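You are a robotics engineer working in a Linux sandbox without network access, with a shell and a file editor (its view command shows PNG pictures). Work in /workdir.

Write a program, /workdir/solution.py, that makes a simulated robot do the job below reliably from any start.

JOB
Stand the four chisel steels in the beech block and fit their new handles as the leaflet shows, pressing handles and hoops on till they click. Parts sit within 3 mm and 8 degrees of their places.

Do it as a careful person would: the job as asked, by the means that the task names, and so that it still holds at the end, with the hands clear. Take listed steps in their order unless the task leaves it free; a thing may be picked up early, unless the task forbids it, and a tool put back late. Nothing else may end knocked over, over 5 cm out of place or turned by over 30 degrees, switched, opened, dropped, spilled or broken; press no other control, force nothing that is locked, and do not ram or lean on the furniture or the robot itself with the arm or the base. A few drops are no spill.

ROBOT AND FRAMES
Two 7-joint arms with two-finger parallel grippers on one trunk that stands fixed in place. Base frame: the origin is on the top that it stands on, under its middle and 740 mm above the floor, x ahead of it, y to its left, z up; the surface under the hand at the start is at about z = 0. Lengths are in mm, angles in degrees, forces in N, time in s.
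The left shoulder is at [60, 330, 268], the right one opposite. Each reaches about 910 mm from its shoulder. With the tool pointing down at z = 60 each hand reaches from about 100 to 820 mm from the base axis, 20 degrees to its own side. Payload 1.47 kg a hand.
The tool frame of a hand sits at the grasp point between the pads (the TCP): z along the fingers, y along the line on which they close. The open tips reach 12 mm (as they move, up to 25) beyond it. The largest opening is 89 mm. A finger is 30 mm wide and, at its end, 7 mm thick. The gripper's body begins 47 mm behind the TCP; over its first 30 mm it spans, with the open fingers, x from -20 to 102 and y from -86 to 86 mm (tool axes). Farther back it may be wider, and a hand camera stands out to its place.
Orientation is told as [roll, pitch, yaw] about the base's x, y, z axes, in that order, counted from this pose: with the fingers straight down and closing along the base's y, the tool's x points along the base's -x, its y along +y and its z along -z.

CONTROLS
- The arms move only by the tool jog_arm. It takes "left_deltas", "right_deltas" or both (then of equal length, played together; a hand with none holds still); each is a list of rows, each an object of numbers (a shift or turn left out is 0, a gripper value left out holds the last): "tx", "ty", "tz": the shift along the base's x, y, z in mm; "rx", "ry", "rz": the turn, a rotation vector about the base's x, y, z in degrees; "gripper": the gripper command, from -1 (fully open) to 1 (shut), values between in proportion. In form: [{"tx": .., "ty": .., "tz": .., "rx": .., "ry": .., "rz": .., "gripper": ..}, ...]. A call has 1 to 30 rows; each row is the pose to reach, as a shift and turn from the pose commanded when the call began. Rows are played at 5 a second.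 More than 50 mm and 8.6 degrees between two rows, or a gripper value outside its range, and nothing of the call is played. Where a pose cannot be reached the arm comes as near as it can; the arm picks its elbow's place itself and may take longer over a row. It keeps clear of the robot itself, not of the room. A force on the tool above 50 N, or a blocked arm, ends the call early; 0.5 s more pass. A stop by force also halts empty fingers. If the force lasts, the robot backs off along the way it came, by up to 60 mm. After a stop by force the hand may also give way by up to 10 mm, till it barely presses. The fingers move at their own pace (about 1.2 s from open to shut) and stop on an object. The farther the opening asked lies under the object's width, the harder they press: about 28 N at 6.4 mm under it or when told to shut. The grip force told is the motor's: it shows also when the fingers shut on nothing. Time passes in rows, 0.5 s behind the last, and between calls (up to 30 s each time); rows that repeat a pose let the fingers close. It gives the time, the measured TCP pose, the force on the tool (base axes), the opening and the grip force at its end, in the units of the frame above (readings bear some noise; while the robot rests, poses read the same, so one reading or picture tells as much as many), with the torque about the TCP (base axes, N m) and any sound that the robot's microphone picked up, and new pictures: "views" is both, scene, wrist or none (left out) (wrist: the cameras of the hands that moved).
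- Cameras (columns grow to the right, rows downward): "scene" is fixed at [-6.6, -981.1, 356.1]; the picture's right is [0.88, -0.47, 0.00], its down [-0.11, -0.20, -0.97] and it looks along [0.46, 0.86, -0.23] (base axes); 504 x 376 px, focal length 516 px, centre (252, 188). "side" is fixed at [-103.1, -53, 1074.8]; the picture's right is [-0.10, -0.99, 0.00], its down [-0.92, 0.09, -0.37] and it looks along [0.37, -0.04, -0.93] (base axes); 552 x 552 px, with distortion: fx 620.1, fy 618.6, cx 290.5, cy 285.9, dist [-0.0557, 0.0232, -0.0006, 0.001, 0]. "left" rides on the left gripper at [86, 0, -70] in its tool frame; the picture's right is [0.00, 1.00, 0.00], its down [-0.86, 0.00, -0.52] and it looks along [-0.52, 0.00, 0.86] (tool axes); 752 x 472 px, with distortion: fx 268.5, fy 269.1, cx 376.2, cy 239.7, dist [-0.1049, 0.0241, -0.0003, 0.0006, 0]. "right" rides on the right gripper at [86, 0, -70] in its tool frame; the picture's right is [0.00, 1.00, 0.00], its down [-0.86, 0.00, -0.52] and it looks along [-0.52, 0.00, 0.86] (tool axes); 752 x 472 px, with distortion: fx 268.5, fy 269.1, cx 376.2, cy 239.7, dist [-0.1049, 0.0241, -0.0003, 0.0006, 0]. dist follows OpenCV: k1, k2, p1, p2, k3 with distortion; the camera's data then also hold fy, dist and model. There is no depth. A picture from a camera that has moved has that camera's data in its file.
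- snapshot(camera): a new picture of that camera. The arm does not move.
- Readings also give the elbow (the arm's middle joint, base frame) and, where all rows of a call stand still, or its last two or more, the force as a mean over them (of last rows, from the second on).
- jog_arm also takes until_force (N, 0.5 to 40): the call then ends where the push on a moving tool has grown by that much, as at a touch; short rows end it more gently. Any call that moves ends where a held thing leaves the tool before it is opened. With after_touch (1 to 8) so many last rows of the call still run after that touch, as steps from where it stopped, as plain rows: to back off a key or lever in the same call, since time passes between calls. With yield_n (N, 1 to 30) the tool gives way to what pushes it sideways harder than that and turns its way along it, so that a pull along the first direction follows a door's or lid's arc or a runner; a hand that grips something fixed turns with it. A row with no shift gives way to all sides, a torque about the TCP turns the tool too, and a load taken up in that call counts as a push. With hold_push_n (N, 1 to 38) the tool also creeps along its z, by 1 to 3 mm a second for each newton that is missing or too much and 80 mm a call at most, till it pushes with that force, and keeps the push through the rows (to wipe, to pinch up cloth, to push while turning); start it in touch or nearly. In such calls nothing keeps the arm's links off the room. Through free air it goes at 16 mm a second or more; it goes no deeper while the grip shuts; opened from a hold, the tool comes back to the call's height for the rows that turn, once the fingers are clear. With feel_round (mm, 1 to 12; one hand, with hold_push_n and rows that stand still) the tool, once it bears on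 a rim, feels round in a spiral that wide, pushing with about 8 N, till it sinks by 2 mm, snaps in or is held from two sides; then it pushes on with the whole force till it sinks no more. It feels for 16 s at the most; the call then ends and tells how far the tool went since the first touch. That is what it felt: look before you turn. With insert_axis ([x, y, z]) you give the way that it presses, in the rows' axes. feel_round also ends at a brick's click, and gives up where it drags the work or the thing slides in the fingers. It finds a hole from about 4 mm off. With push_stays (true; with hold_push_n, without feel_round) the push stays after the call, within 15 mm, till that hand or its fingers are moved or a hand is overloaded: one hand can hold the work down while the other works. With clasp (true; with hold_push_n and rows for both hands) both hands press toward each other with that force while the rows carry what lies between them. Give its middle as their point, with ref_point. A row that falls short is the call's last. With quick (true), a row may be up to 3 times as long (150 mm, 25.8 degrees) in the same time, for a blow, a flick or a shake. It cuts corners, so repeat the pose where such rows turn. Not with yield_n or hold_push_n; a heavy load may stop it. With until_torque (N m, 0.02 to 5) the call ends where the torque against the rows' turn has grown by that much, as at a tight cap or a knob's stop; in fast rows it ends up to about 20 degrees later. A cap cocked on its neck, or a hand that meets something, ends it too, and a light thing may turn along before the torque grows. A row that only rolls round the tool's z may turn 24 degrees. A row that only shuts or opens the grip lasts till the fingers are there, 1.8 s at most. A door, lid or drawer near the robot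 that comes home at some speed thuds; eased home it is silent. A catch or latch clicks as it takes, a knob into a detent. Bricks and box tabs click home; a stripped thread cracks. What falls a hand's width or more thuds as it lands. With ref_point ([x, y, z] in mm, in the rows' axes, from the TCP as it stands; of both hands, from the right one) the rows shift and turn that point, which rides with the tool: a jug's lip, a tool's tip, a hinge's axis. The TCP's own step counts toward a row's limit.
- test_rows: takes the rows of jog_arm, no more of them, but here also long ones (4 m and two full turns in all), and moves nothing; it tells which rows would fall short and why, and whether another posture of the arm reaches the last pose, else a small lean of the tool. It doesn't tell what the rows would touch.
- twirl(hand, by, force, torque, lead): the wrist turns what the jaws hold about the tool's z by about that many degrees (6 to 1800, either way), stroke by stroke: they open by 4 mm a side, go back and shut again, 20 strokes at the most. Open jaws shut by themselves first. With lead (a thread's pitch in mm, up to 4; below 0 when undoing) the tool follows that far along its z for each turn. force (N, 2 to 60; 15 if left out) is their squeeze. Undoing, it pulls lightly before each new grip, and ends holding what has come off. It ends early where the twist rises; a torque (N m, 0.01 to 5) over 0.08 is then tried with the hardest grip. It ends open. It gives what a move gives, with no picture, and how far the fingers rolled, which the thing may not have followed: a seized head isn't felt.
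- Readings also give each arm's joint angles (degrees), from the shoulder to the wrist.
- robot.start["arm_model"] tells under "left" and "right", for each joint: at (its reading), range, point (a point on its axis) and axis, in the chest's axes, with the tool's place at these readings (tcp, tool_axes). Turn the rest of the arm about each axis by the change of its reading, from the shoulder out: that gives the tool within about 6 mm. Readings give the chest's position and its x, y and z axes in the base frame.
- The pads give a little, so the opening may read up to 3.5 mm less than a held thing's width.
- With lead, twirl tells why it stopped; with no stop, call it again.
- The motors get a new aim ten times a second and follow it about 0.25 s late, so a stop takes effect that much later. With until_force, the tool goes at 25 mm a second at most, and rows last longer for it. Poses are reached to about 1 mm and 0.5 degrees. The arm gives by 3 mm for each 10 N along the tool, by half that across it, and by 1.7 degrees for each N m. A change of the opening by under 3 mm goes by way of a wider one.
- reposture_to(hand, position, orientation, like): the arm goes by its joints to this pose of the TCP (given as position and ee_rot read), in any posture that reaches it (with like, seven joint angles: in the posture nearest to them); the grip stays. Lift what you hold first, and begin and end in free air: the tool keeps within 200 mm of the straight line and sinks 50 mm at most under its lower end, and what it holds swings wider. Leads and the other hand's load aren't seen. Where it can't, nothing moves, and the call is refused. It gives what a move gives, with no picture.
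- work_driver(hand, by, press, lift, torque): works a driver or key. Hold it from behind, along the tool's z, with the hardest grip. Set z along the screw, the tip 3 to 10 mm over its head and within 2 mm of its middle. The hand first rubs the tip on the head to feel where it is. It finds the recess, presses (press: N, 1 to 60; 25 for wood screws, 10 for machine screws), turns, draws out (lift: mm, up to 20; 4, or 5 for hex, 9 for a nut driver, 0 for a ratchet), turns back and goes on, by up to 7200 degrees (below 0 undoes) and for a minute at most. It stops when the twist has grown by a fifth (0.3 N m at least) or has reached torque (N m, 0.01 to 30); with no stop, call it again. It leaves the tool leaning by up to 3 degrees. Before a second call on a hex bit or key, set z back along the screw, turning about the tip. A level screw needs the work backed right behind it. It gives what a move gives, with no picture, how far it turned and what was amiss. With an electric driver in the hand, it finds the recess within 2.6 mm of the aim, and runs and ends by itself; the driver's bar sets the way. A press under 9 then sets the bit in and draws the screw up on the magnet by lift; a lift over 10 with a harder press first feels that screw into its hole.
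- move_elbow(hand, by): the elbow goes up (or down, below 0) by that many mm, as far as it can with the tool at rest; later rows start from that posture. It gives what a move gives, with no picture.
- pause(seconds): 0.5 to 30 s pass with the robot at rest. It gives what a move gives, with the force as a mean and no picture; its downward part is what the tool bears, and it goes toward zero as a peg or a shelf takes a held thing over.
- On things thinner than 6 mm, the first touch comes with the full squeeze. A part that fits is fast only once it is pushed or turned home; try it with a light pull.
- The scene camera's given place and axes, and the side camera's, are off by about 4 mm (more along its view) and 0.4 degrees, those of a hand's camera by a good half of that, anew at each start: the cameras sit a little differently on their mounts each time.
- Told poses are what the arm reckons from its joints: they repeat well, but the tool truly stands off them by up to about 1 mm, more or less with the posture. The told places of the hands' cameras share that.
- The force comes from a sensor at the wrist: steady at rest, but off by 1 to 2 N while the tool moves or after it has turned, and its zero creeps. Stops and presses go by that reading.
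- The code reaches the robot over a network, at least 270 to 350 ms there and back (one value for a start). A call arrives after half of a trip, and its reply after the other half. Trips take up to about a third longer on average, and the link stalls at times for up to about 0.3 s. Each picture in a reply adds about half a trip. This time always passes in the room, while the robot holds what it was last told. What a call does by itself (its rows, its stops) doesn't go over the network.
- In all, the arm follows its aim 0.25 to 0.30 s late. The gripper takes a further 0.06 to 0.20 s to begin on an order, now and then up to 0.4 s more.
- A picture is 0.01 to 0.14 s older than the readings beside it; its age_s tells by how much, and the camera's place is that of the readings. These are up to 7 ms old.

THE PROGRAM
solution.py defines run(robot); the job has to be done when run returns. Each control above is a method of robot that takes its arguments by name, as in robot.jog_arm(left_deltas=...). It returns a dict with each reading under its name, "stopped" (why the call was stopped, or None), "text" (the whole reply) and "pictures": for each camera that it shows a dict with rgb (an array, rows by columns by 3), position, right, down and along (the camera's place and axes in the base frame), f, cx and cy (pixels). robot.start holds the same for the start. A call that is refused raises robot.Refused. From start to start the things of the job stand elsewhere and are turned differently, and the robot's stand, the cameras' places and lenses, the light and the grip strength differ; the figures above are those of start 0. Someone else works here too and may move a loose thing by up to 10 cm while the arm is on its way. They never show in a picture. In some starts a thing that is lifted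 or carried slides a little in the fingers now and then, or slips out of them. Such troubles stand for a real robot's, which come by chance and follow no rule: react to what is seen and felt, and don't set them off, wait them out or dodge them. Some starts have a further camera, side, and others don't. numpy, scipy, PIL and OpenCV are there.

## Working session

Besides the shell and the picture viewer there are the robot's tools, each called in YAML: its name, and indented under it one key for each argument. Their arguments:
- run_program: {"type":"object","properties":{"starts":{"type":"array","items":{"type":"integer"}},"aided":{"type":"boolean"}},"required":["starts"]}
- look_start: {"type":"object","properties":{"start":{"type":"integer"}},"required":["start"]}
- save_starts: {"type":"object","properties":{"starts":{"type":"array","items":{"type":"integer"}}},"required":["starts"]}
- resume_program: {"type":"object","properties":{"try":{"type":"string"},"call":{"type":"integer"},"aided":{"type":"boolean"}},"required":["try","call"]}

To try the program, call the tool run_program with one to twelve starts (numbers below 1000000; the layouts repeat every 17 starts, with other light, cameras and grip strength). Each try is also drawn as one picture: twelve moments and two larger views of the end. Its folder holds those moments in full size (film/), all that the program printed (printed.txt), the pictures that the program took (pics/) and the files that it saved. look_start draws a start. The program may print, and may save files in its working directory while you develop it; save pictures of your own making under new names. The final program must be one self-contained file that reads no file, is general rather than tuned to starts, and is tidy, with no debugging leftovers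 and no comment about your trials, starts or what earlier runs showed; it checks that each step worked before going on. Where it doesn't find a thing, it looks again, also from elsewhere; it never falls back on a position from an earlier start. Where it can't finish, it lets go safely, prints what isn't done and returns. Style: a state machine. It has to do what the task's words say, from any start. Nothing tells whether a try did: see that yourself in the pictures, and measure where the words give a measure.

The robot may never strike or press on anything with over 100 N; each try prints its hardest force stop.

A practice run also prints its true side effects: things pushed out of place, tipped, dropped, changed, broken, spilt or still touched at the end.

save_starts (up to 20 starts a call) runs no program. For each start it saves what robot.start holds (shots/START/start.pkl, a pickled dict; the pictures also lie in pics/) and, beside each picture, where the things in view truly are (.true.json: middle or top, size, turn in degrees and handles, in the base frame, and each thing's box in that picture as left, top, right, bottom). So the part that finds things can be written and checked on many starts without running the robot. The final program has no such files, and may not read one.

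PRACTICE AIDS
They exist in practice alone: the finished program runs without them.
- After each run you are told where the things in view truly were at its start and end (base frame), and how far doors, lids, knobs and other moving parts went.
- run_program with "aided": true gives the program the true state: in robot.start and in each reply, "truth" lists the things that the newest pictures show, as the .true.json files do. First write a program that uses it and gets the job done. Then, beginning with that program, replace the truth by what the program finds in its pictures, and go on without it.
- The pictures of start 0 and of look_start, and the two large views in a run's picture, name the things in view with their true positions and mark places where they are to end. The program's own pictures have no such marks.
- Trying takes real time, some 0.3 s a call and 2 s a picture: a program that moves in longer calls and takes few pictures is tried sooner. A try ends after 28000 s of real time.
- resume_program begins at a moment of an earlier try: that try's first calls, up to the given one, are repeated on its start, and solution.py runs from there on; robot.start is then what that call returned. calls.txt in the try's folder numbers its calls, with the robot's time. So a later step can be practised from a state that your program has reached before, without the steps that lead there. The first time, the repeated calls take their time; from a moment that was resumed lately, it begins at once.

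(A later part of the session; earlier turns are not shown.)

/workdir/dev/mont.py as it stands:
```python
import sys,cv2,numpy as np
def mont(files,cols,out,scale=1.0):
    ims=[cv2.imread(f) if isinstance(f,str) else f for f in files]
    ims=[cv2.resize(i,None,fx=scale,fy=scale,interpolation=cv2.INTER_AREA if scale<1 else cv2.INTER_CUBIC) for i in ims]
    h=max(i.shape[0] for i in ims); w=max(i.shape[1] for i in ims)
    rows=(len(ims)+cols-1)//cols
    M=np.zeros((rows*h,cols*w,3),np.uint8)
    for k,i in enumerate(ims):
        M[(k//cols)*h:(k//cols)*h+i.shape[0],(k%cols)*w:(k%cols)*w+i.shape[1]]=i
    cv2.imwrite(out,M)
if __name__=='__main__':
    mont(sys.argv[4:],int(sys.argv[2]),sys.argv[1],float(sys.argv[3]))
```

View /tmp/a.png

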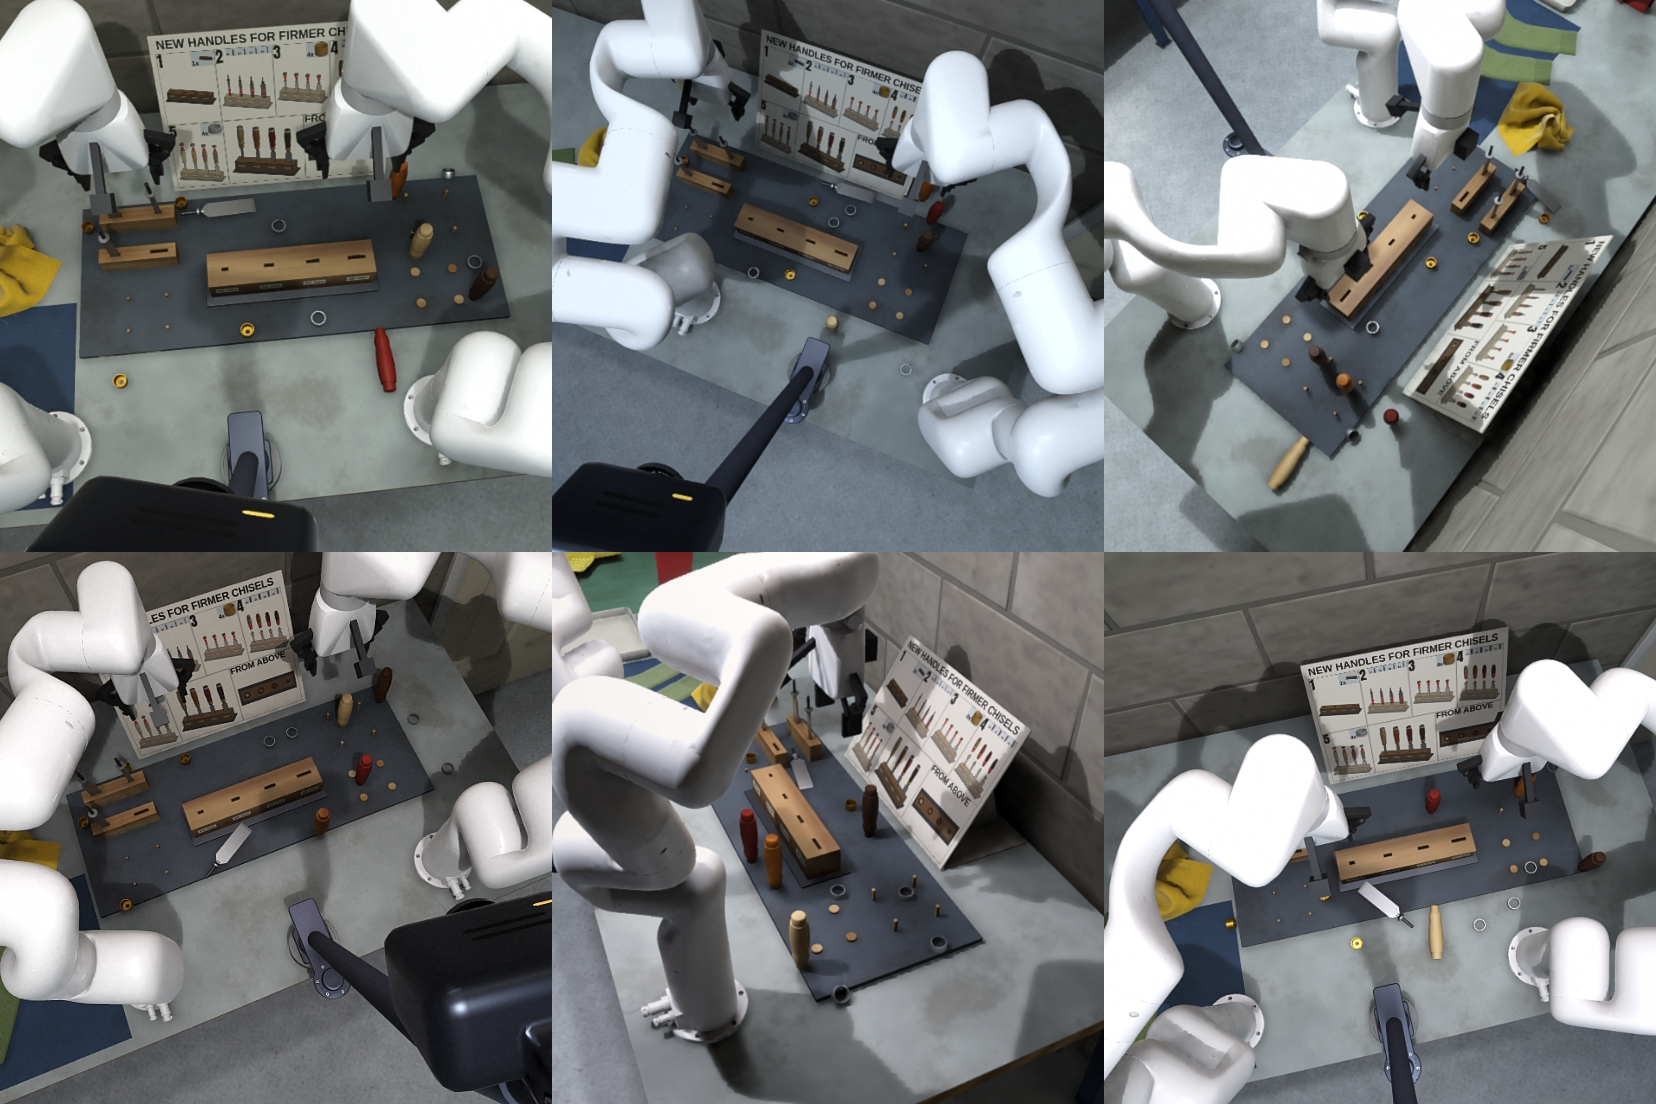

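View /tmp/b.png

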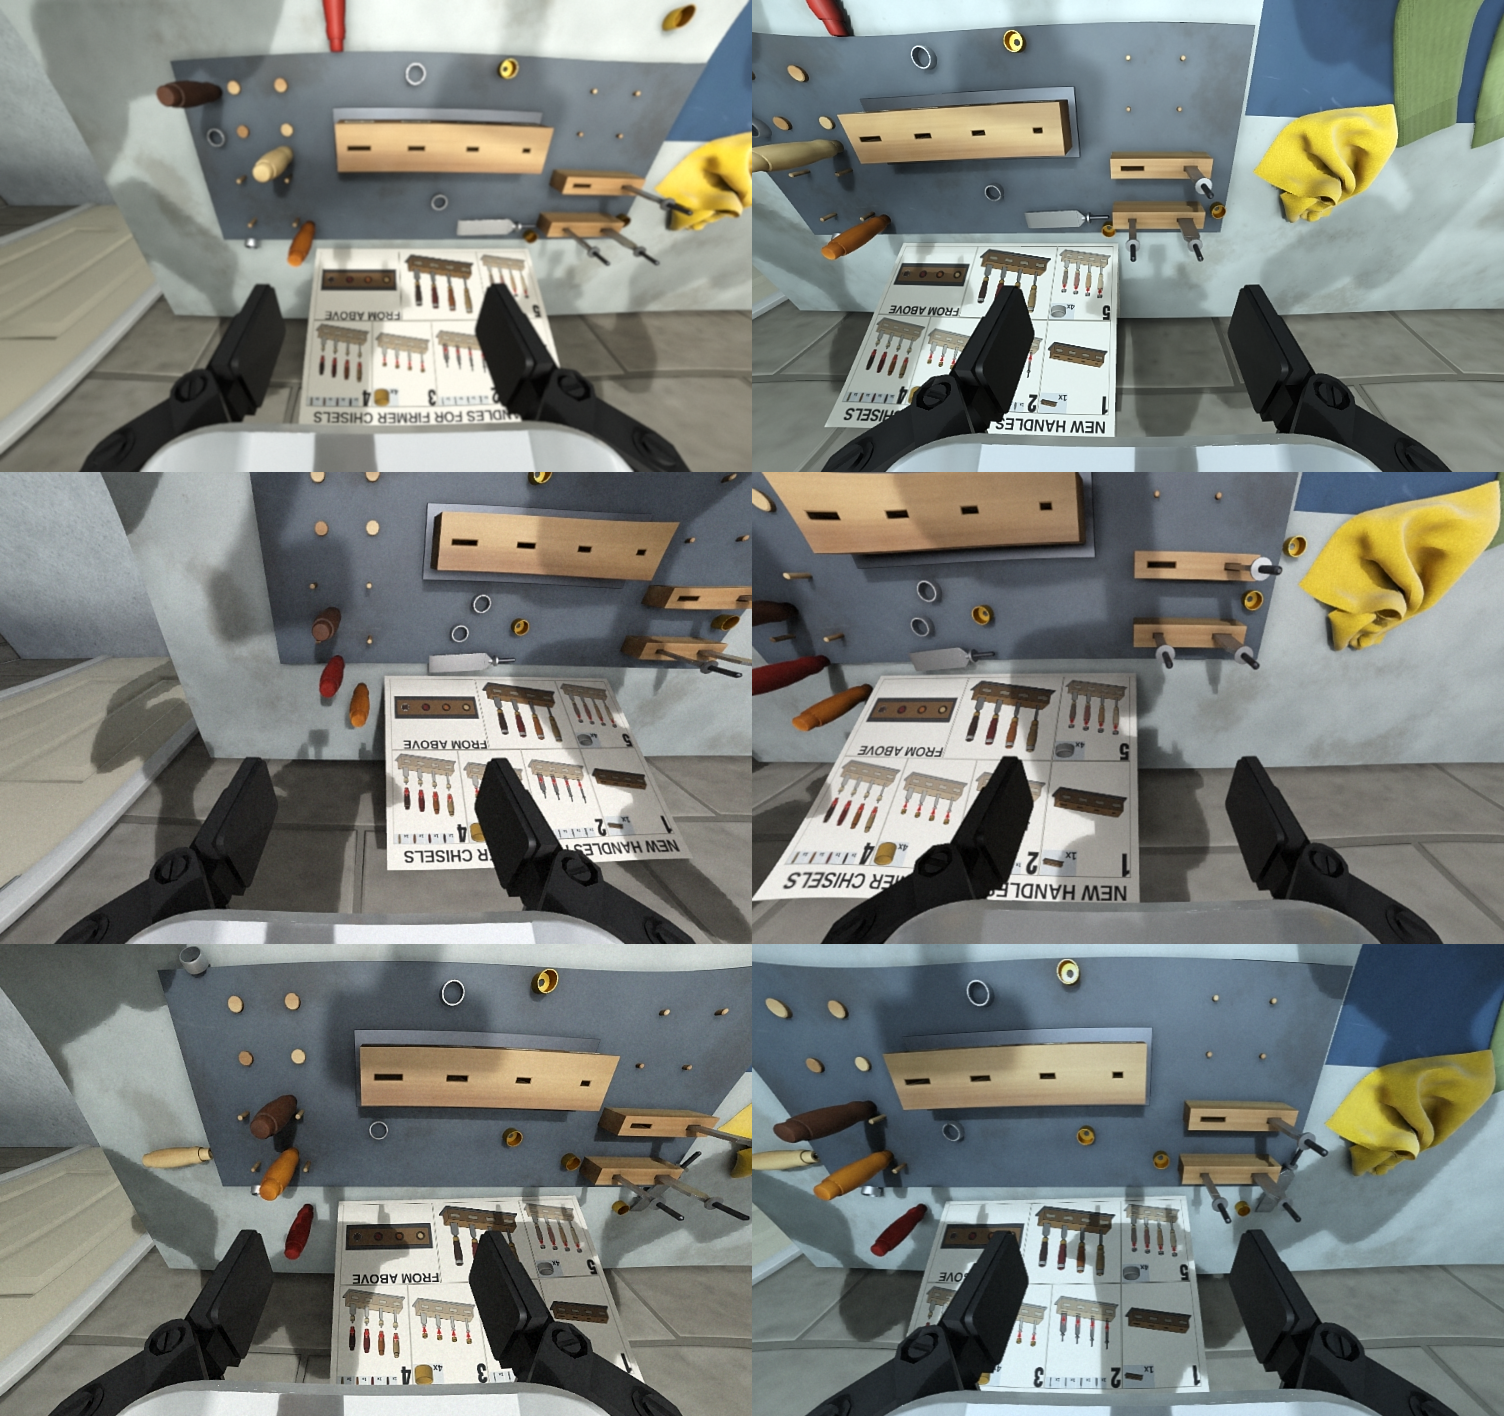

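look_start:
  start: 2

```text
t: 0.0
left_position: [370.1, 128.0, 311.9]
left_ee_rot: [0.0, 0.1, 0.1]
left_wrist_force: [0.0, 0.0, 0.0]
left_wrist_torque: [0.0, 0.0, 0.0]
left_gripper_width: 88.8
left_grip_force: 0.1
left_joint angles: [61.1, -23.3, -23.1, 124.0, -9.1, 77.8, -138.2]
left_elbow: [43.1, 403.0, 556.0]
right_position: [368.6, -132.1, 314.1]
right_ee_rot: [0.0, 0.0, 0.0]
right_wrist_force: [0.0, 0.0, 0.0]
right_wrist_torque: [0.0, 0.0, 0.0]
right_gripper_width: 88.8
right_grip_force: 0.0
right_joint angles: [63.3, -24.6, -24.9, 124.2, -10.3, 78.5, -137.5]
right_elbow: [45.0, -410.1, 553.9]
chest position: [-0.1, -0.1, 268.0]
chest axes: [[1.0, 0.0004, 0.0], [-0.0004, 1.0, 0.0], [0.0, 0.0, 1.0]]
pictures: runs/002_start2/pics/000_scene.png, runs/002_start2/pics/000_right.png, runs/002_start2/pics/000_left.png, runs/002_start2/pics/000_side.png
```

```bash
cd /workdir; python3 dev/mont.py /tmp/a.png 3 1 shots/{6,7,8,9,10,11}/pics/000_side.png;  python3 dev/mont.py /tmp/b.png 3 1 shots/{12,13,14,15,16}/pics/000_side.png
```

```text
(no output)
```

View /tmp/a.png

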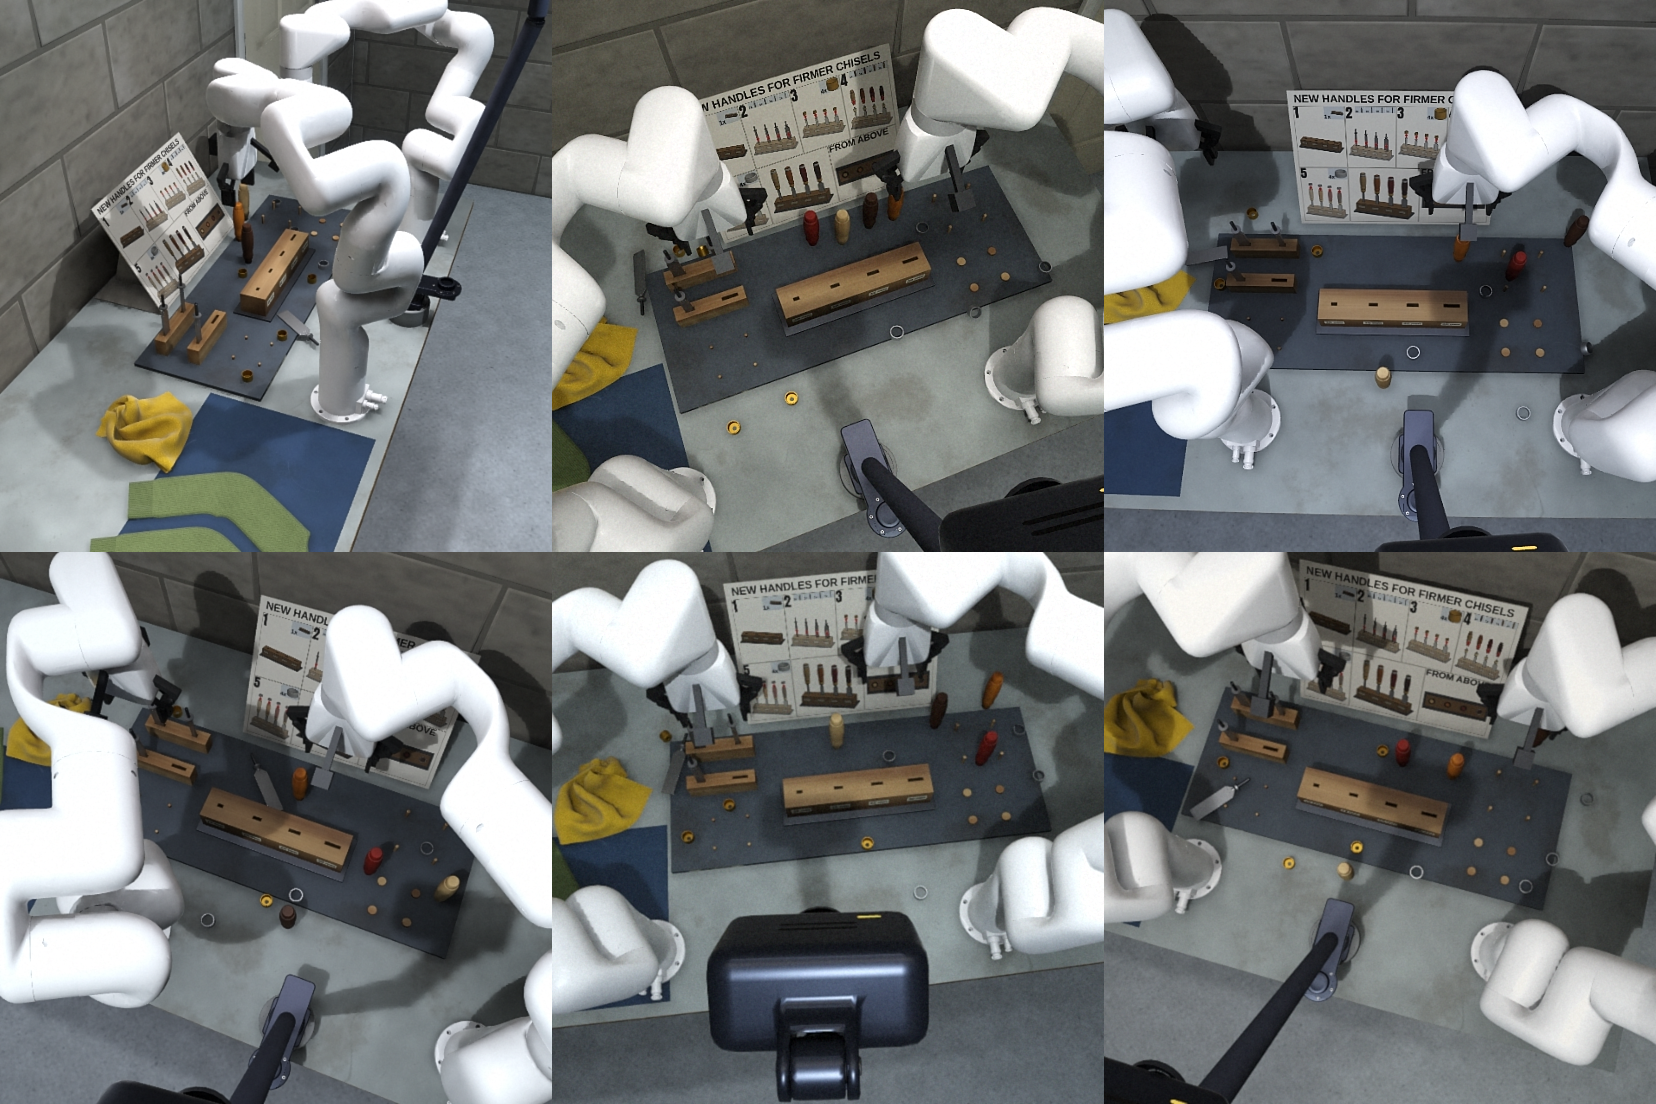

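View /tmp/b.png

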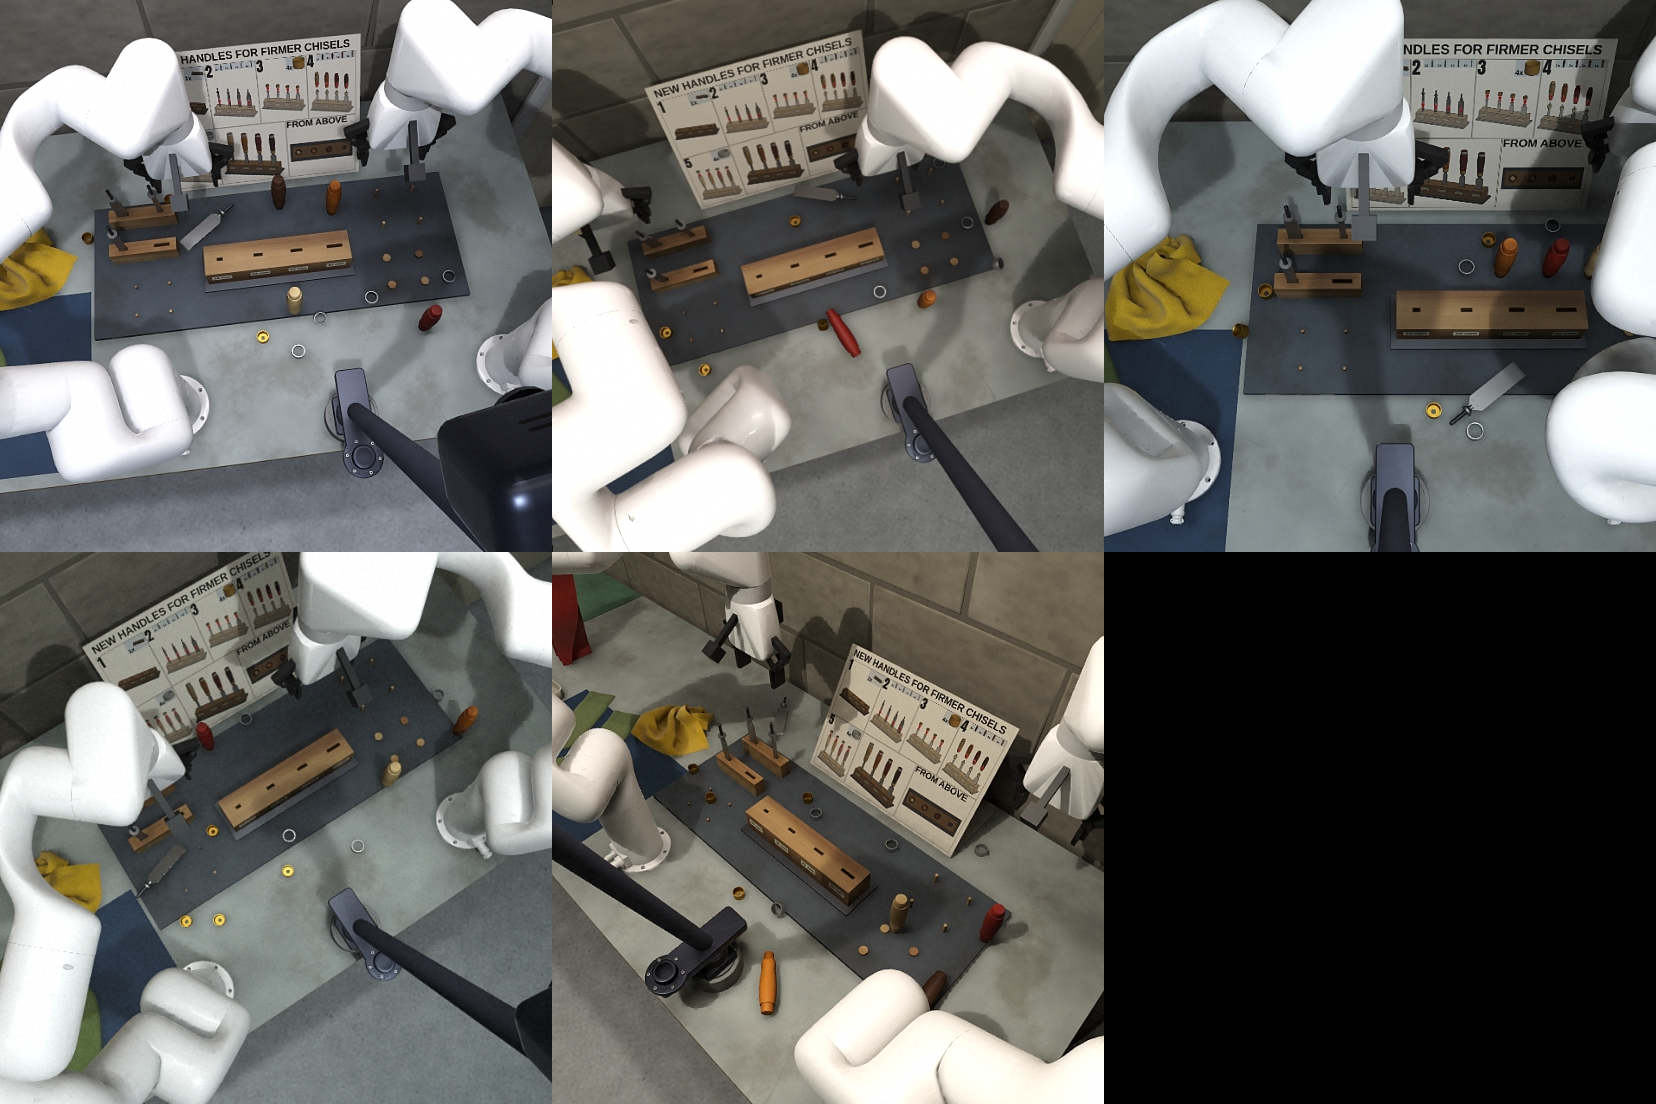

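```bash
cd /workdir; ls -R runs | head -30; python3 dev/mont.py /tmp/a.png 2 1.3 runs/002_start2/pics/000_{side,scene}.png
```

```text
runs:
002_start2

runs/002_start2:
pics

runs/002_start2/pics:
000_left.json
000_left.png
000_right.json
000_right.png
000_scene.json
000_scene.png
000_side.json
000_side.png
```

View /tmp/a.png

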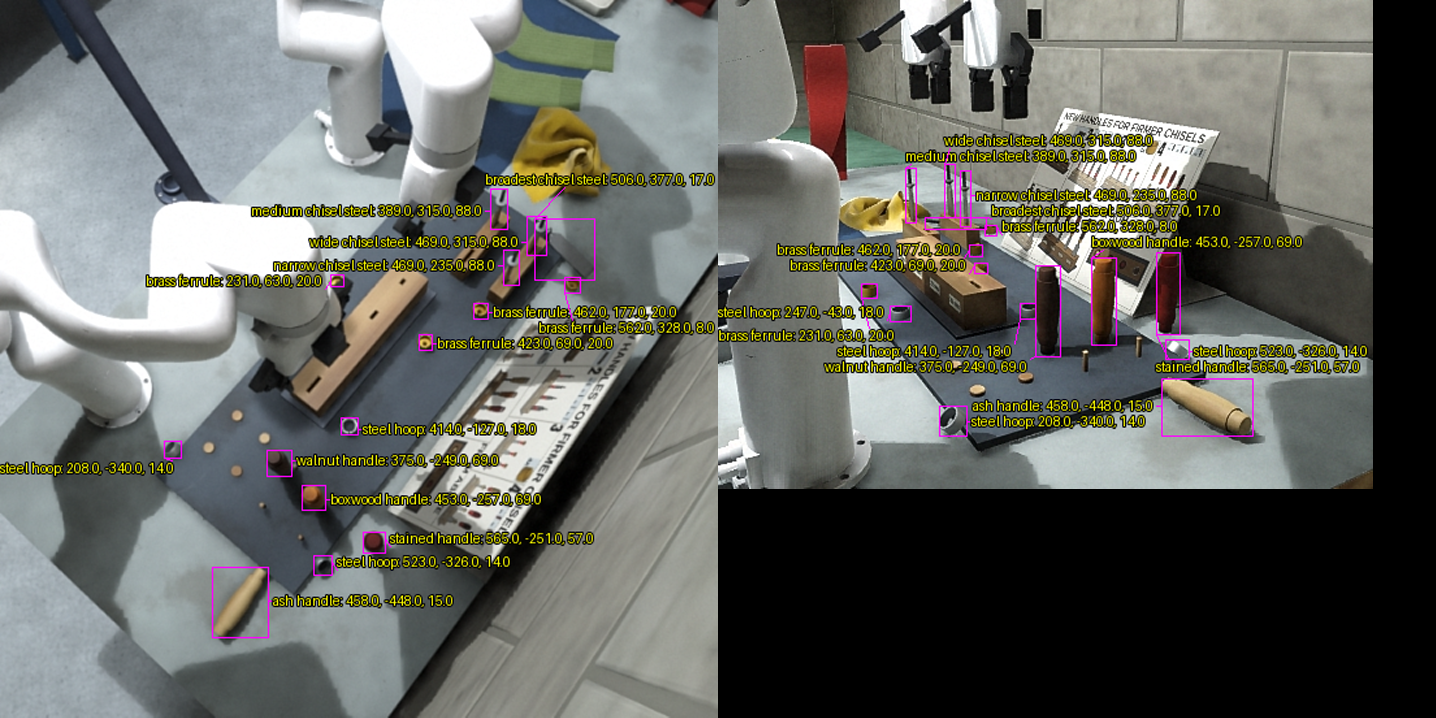

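```bash
cd /workdir; cat > dev/base.py <<'E'
import numpy as np, cv2, pickle, os
from scipy.spatial.transform import Rotation as Rot
R0=np.diag([-1.,1.,-1.])
def Rof(rpy): return Rot.from_euler('xyz',rpy,degrees=True).as_matrix()@R0
class B:
    def __init__(s,robot):
        s.r=robot; s.last=robot.start; s.n=0
        s.cmd={h:(np.array(s.last[h+'_position'],float),Rof(s.last[h+'_ee_rot'])) for h in('left','right')}
    def pose(s,h): return np.array(s.last[h+'_position'],float),Rof(s.last[h+'_ee_rot'])
    def move(s,h,p=None,R=None,g=None,step=40,astep=8,views=None,hold=0,**kw):
        p0,Ra=s.cmd[h]
        p=p0 if p is None else np.array(p,float); R=Ra if R is None else R
        rv=Rot.from_matrix(R@Ra.T).as_rotvec(degrees=True)
        n=int(max(1,np.ceil(np.linalg.norm(p-p0)/step),np.ceil(np.linalg.norm(rv)/astep)))
        if n+hold>30:
            s.move(h,(p+p0)/2,Rot.from_rotvec(rv/2,degrees=True).as_matrix()@Ra,g,step,astep)
            return s.move(h,p,R,g,step,astep,views,hold,**kw)
        rows=[]
        for i in list(range(1,n+1))+[n]*hold:
            d=(p-p0)*i/n; r=rv*i/n
            row=dict(tx=d[0],ty=d[1],tz=d[2],rx=r[0],ry=r[1],rz=r[2])
            if g is not None: row['gripper']=g
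            rows.append({k:float(v) for k,v in row.items()})
        if views: kw['views']=views
        s.last=s.r.jog_arm(**{h+'_deltas':rows},**kw)
        s.cmd[h]=(p,R)
        if s.last['stopped']: s.cmd[h]=s.pose(h)
        L=s.last
        print(h,'->',np.round(p,1),'at',L[h+'_position'],L[h+'_ee_rot'],'F',L[h+'_wrist_force'],'w',L[h+'_gripper_width'],L[h+'_grip_force'],'t',L['t'],'stop',L['stopped'],{k:v for k,v in L.items() if 'sound' in k or 'heard' in k})
        return s.last
    def snap(s,cam,name=None):
        r=s.r.snapshot(camera=cam); p=r['pictures'][cam]
        if name: pickle.dump({k:v for k,v in r.items()},open(name+'.pkl','wb'))
        return p
    def camat(s,h,c,target,yaw=0,**kw):
        c=np.array(c,float); d=np.array(target,float)-c; d/=np.linalg.norm(d)
        yaw=np.degrees(np.arctan2(d[1],d[0])); el=np.degrees(np.arccos(-d[2]))
        R=Rof([0,-(el-31.1),yaw])
        return s.move(h,c-R@np.array([86,0,-70.]),R,**kw)
E
cat dev/base.py > solution.py; cat >> solution.py <<'E'
def run(robot):
    print(os.getcwd(), os.listdir('.'), os.path.exists('/workdir/dev'), [m for m in dir(robot) if not m.startswith('_')])
    b=B(robot)
    b.move('left',[330,330,380])
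    b.camat('right',[380,-30,330],[600,-30,130],views='wrist')
    print(b.last['text']); print(list(b.last))
    for y in (70,-30,-130):
        b.camat('right',[440,y,300],[620,y,240],views='wrist')
    for y in (-130,-30,70):
        b.camat('right',[410,y,200],[560,y,60],views='wrist')
    b.camat('right',[380,-30,330],[600,-30,130])
    b.move('right',[300,-60,200],Rof([0,0,0]),views='both')
    b.move('right',[260,-120,130],Rof([0,0,0]),views='wrist')
    b.move('right',[260,40,130],Rof([0,0,0]),views='wrist')
E
```

```text
(no output)
```

```bash
cd /workdir; cat > dev/geo.py <<'E'
import numpy as np, cv2, pickle, json
def K(p): return np.array([[p['f'],0,p['cx']],[0,p.get('fy',p['f']),p['cy']],[0,0,1.]])
def D(p): return np.array(p.get('dist',[0,0,0,0,0]),float)
def RC(p):
    M=np.array([p['right'],p['down'],p['along']],float); u,_,v=np.linalg.svd(M); return u@v
def ray(p,uv):
    uv=np.array(uv,float).reshape(-1,1,2)
    n=cv2.undistortPointsIter(uv,K(p),D(p),None,None,(3,50,1e-9)).reshape(-1,2)
    d=np.c_[n,np.ones(len(n))]@RC(p); return d/np.linalg.norm(d,axis=1)[:,None]
def proj(p,X):
    X=np.array(X,float).reshape(-1,3); c=(X-np.array(p['position']))@RC(p).T
    return cv2.projectPoints(c,np.zeros(3),np.zeros(3),K(p),D(p))[0].reshape(-1,2)
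def onz(p,uv,z):
    d=ray(p,uv); o=np.array(p['position']); return o+d*((z-o[2])/d[:,2])[:,None]
def tri(obs):
    A=np.zeros((3,3));b=np.zeros(3)
    for p,uv in obs:
        d=ray(p,uv)[0]; M=np.eye(3)-np.outer(d,d); A+=M; b+=M@np.array(p['position'])
    return np.linalg.solve(A,b)
def load(fn):
    p=json.load(open(fn[:-4]+'.json')); p['rgb']=cv2.imread(fn)[:,:,::-1].copy(); return p
E
cd dev; python3 -c "
from geo import *
L=load('../shots/0/pics/000_left.png');R=load('../shots/0/pics/000_right.png');S=load('../shots/0/pics/000_side.png');C=load('../shots/0/pics/000_scene.png')
print(tri([(L,(365,437)),(S,(148,37))]))
print(tri([(L,(365,244)),(S,(174,192))]))
print(tri([(R,(316,250)),(L,(152,243))]))
print(tri([(C,(418,118)),(L,(72,428))]))
for uv in [(118,138),(170,136),(226,132),(285,130)]: print(onz(L,uv,62))
for uv in [(358,148),(416,148),(472,149),(526,151)]: print(onz(R,uv,62))
for a,b in zip([(118,138),(170,136),(226,132),(285,130)],[(358,148),(416,148),(472,149),(526,151)]): print(tri([(L,a),(R,b)]))
"
```

```text
[711.45775222 113.21483628 250.287956  ]
[534.40182304 110.99134446  17.96710826]
[ 5.43000608e+02 -3.11077482e+02 -4.20956778e-01]
[ 688.41414099 -304.57884628  265.69445621]
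[[ 335.25932695 -221.96030469   62.        ]]
[[ 336.04651583 -143.96731244   62.        ]]
[[334.4484541  -63.78461693  62.        ]]
[[334.61777836  14.84636321  62.        ]]
[[ 336.03363126 -217.6902928    62.        ]]
[[ 335.88202565 -138.07446      62.        ]]
[[335.98203385 -59.82035648  62.        ]]
[[336.52700317  19.00947988  62.        ]]
[ 334.79541426 -217.35451183   66.69079444]
[ 334.81413943 -138.99750925   68.32911366]
[334.39799281 -61.40722726  66.52239725]
[334.70284259  16.30839496  66.78329686]
```

```bash
cd /workdir; cat dev/base.py > solution.py; cat >> solution.py <<'E'
def run(robot):
    print(os.getcwd(), os.listdir('.'), os.path.exists('/workdir/dev'), [m for m in dir(robot) if not m.startswith('_')])
    b=B(robot)
    b.move('left',[330,330,380])
    n=np.array([-0.83,0,0.56]); c=np.array([618,-99,132.]); u=np.array([0.56,0,0.83])
    def look(dy,du,dist):
        t=c+u*du+[0,dy,0]
        b.camat('right',t+n*dist,t,views='wrist')
    look(0,30,280)
    print(b.last['text']); print(list(b.last))
    for dy in (140,47,-47,-140): look(dy,75,155)
    for dy in (-120,0,120): look(dy,-40,155)
    look(0,30,280)
    b.move('right',[330,-100,230],Rof([0,0,0]),views='both')
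    b.move('right',[280,-160,130],Rof([0,0,0]),views='wrist')
    b.move('right',[280,-20,130],Rof([0,0,0]),views='wrist')
    b.camat('right',[170,-100,160],[300,-100,35],views='wrist')
E
```

```text
(no output)
```

run_program:
  starts: [0]

```text
start 0: the program ran to its end; ended at 31 s after 14 calls; force stops 0; side effects: none; picture: runs/003_start0/film.png
truly, at the start (base frame, mm): narrow chisel steel middle [469.0, 135.0, 88.0], turned -90.0 degrees; brass ferrule middle [468.0, 275.0, 20.0], turned -151.0 degrees; medium chisel steel middle [389.0, 215.0, 88.0], turned -90.0 degrees; brass ferrule middle [503.0, 96.0, 20.0], turned 45.0 degrees; wide chisel steel middle [469.0, 215.0, 88.0], turned -90.0 degrees; brass ferrule middle [233.0, -12.0, 20.0], turned -133.0 degrees; broadest chisel steel middle [483.0, 26.0, 19.0], turned -176.0 degrees; brass ferrule middle [166.0, 217.0, 8.0], turned -59.0 degrees; ash handle middle [351.0, -335.0, 69.0], turned -56.0 degrees; steel hoop middle [434.0, -87.0, 18.0], turned -14.0 degrees; boxwood handle middle [482.0, -314.0, 69.0], turned 111.0 degrees; steel hoop middle [523.0, -434.0, 14.0], turned -63.0 degrees; stained handle middle [158.0, -248.0, 15.0], turned -92.0 degrees; steel hoop middle [323.0, -442.0, 18.0], turned -139.0 degrees; walnut handle middle [259.0, -429.0, 69.0], turned 76.0 degrees; steel hoop middle [243.0, -140.0, 18.0], turned 48.0 degrees
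truly, at the end (base frame, mm): narrow chisel steel middle [469.0, 135.0, 88.0], turned -90.0 degrees; brass ferrule middle [468.0, 275.0, 20.0], turned -151.0 degrees; medium chisel steel middle [389.0, 215.0, 88.0], turned -90.0 degrees; brass ferrule middle [503.0, 96.0, 20.0], turned 45.0 degrees; wide chisel steel middle [469.0, 215.0, 88.0], turned -90.0 degrees; brass ferrule middle [233.0, -12.0, 20.0], turned -133.0 degrees; broadest chisel steel middle [483.0, 26.0, 19.0], turned -176.0 degrees; brass ferrule middle [166.0, 217.0, 8.0], turned -59.0 degrees; ash handle middle [351.0, -335.0, 69.0], turned -56.0 degrees; steel hoop middle [434.0, -87.0, 18.0], turned -14.0 degrees; boxwood handle middle [482.0, -314.0, 69.0], turned 111.0 degrees; steel hoop middle [523.0, -434.0, 14.0], turned -63.0 degrees; stained handle middle [158.0, -248.0, 15.0], turned -92.0 degrees; steel hoop middle [323.0, -442.0, 18.0], turned -139.0 degrees; walnut handle middle [259.0, -429.0, 69.0], turned 76.0 degrees; steel hoop middle [243.0, -140.0, 18.0], turned 48.0 degrees
_width: 88.9
left_grip_force: 0.1
left_joint angles: [50.2, -47.8, -28.0, 124.2, -20.6, 99.4, -152.9]
left_elbow: [-40.1, 489.1, 499.0]
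right_position: [509.6, -99.0, 286.6]
right_ee_rot: [-0.2, -24.8, -0.1]
right_wrist_force: [-0.1, -0.1, -0.2]
right_wrist_torque: [0.01, -0.02, 0.01]
right_gripper_width: 88.9
right_grip_force: 0.0
right_joint angles: [61.7, -10.7, -28.5, 124.6, -25.9, 46.4, -132.2]
right_elbow: [78.1, -349.9, 565.0]
right joints allow a turn about the tool's z of: [310.0, -40.0]
chest position: [0.0, 0.0, 268.0]
chest axes: [[1.0, 0.0, 0.0], [0.0, 1.0, 0.0], [0.0, 0.0, 1.0]]
['stopped', 'text', 't', 'left_position', 'left_ee_rot', 'left_wrist_force', 'left_wrist_torque', 'left_gripper_width', 'left_grip_force', 'left_joint angles', 'left_elbow', 'right_position', 'right_ee_rot', 'right_wrist_force', 'right_wrist_torque', 'right_gripper_width', 'right_grip_force', 'right_joint angles', 'right_elbow', "right joints allow a turn about the tool's z of", 'chest position', 'chest axes', 'pictures']
right -> [638.8  41.  253.8] at [639.1, 40.2, 253.3] [-0.2, -24.8, -0.1] F [0.3, -0.2, 0.2] w 88.9 0.1 t 6.2 stop None {}
right -> [638.8 -52.  253.8] at [638.7, -51.2, 253.0] [-0.1, -25.0, 0.0] F [0.2, 0.0, -0.1] w 88.9 0.1 t 8.6 stop None {}
right -> [ 638.8 -146.   253.8] at [639.0, -145.4, 254.3] [-0.1, -25.0, -0.1] F [0.3, 0.1, 0.2] w 88.9 0.0 t 10.3 stop None {}
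right -> [ 638.8 -239.   253.8] at [639.0, -238.4, 253.8] [0.0, -25.1, 0.0] F [0.0, 0.0, -0.2] w 88.9 0.1 t 12.0 stop None {}
right -> [ 574.4 -219.   158.3] at [574.5, -218.6, 157.8] [-0.2, -25.1, 0.0] F [0.1, 0.1, 0.0] w 88.9 0.1 t 13.6 stop None {}
right -> [574.4 -99.  158.3] at [574.6, -99.8, 158.6] [0.0, -24.9, 0.0] F [0.6, -0.2, 0.0] w 88.9 0.0 t 16.0 stop None {}
right -> [574.4  21.  158.3] at [574.6, 21.8, 158.2] [0.0, -24.9, 0.0] F [0.2, 0.0, 0.1] w 88.9 0.1 t 17.7 stop None {}
right -> [509.9 -99.  286.4] at [510.3, -98.4, 286.3] [0.0, -25.0, 0.0] F [0.3, -0.1, 0.1] w 88.9 0.1 t 20.5 stop None {}
right -> [ 330. -100.  230.] at [329.6, -100.3, 230.0] [-0.1, 0.1, 0.0] F [0.2, -0.1, 0.2] w 88.9 0.0 t 23.3 stop None {}
right -> [ 280. -160.  130.] at [279.5, -160.3, 129.8] [-0.1, 0.0, 0.0] F [0.2, 0.0, 0.0] w 88.9 0.1 t 25.2 stop None {}
right -> [280. -20. 130.] at [280.2, -21.3, 129.7] [0.0, -0.1, 0.0] F [0.5, -0.1, 0.0] w 88.9 0.0 t 27.9 stop None {}
right -> [ 271.2 -100.   114.7] at [271.0, -99.8, 114.9] [0.1, -15.0, -0.1] F [0.4, -0.2, 0.0] w 88.9 0.1 t 30.2 stop None {}
```

```bash
cd /workdir; ls runs/003_start0 runs/003_start0/pics; head -5 runs/003_start0/printed.txt; cat runs/003_start0/calls.txt | cut -c1-200; python3 - <<'E'
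import cv2,glob,sys
sys.path.insert(0,'dev')
from mont import mont
fs=sorted(glob.glob('runs/003_start0/pics/*_right.png'))
print(fs)
ims=[cv2.rotate(cv2.imread(f),cv2.ROTATE_180) for f in fs]
mont(ims[2:6],2,'/tmp/a.png',1.2)
mont(ims[6:10],2,'/tmp/b.png',1.2)
mont(ims[10:14],2,'/tmp/c.png',1.2)
E
```

```text
runs/003_start0:
calls.txt
film
film.png
pics
printed.txt
solution.py

runs/003_start0/pics:
000_left.json
000_left.png
000_right.json
000_right.png
000_scene.json
000_scene.png
000_side.json
000_side.png
002_right.json
002_right.png
003_right.json
003_right.png
005_right.json
005_right.png
006_right.json
006_right.png
007_right.json
007_right.png
009_right.json
009_right.png
010_right.json
010_right.png
011_right.json
011_right.png
013_right.json
013_right.png
014_right.json
014_right.png
014_scene.json
014_scene.png
015_right.json
015_right.png
016_right.json
016_right.png
017_right.json
017_right.png
/workdir/runs/003_start0 ['.link', 'solution.py', 'printed.txt', 'pics'] True ['Refused', 'start']
left -> [330. 330. 380.] at [330.2, 330.1, 379.7] [-0.1, 0.0, 0.1] F [0.2, 0.1, 0.0] w 88.9 0.1 t 2.1 stop None {}
right -> [509.9 -99.  286.4] at [509.6, -99.0, 286.6] [-0.2, -24.8, -0.1] F [-0.1, -0.1, -0.2] w 88.9 0.0 t 4.2 stop None {}
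t: 4.2
left_position: [330.1, 330.1, 379.8]
1 2.1 s jog_arm
2 4.2 s jog_arm
3 6.2 s jog_arm
4 8.6 s jog_arm
5 10.3 s jog_arm
6 12.0 s jog_arm
7 13.6 s jog_arm
8 16.0 s jog_arm
9 17.7 s jog_arm
10 20.5 s jog_arm
11 23.3 s jog_arm
12 25.2 s jog_arm
13 27.9 s jog_arm
14 30.2 s jog_arm
['runs/003_start0/pics/000_right.png', 'runs/003_start0/pics/002_right.png', 'runs/003_start0/pics/003_right.png', 'runs/003_start0/pics/005_right.png', 'runs/003_start0/pics/006_right.png', 'runs/003_start0/pics/007_right.png', 'runs/003_start0/pics/009_right.png', 'runs/003_start0/pics/010_right.png', 'runs/003_start0/pics/011_right.png', 'runs/003_start0/pics/013_right.png', 'runs/003_start0/pics/014_right.png', 'runs/003_start0/pics/015_right.png', 'runs/003_start0/pics/016_right.png', 'runs/003_start0/pics/017_right.png']
```

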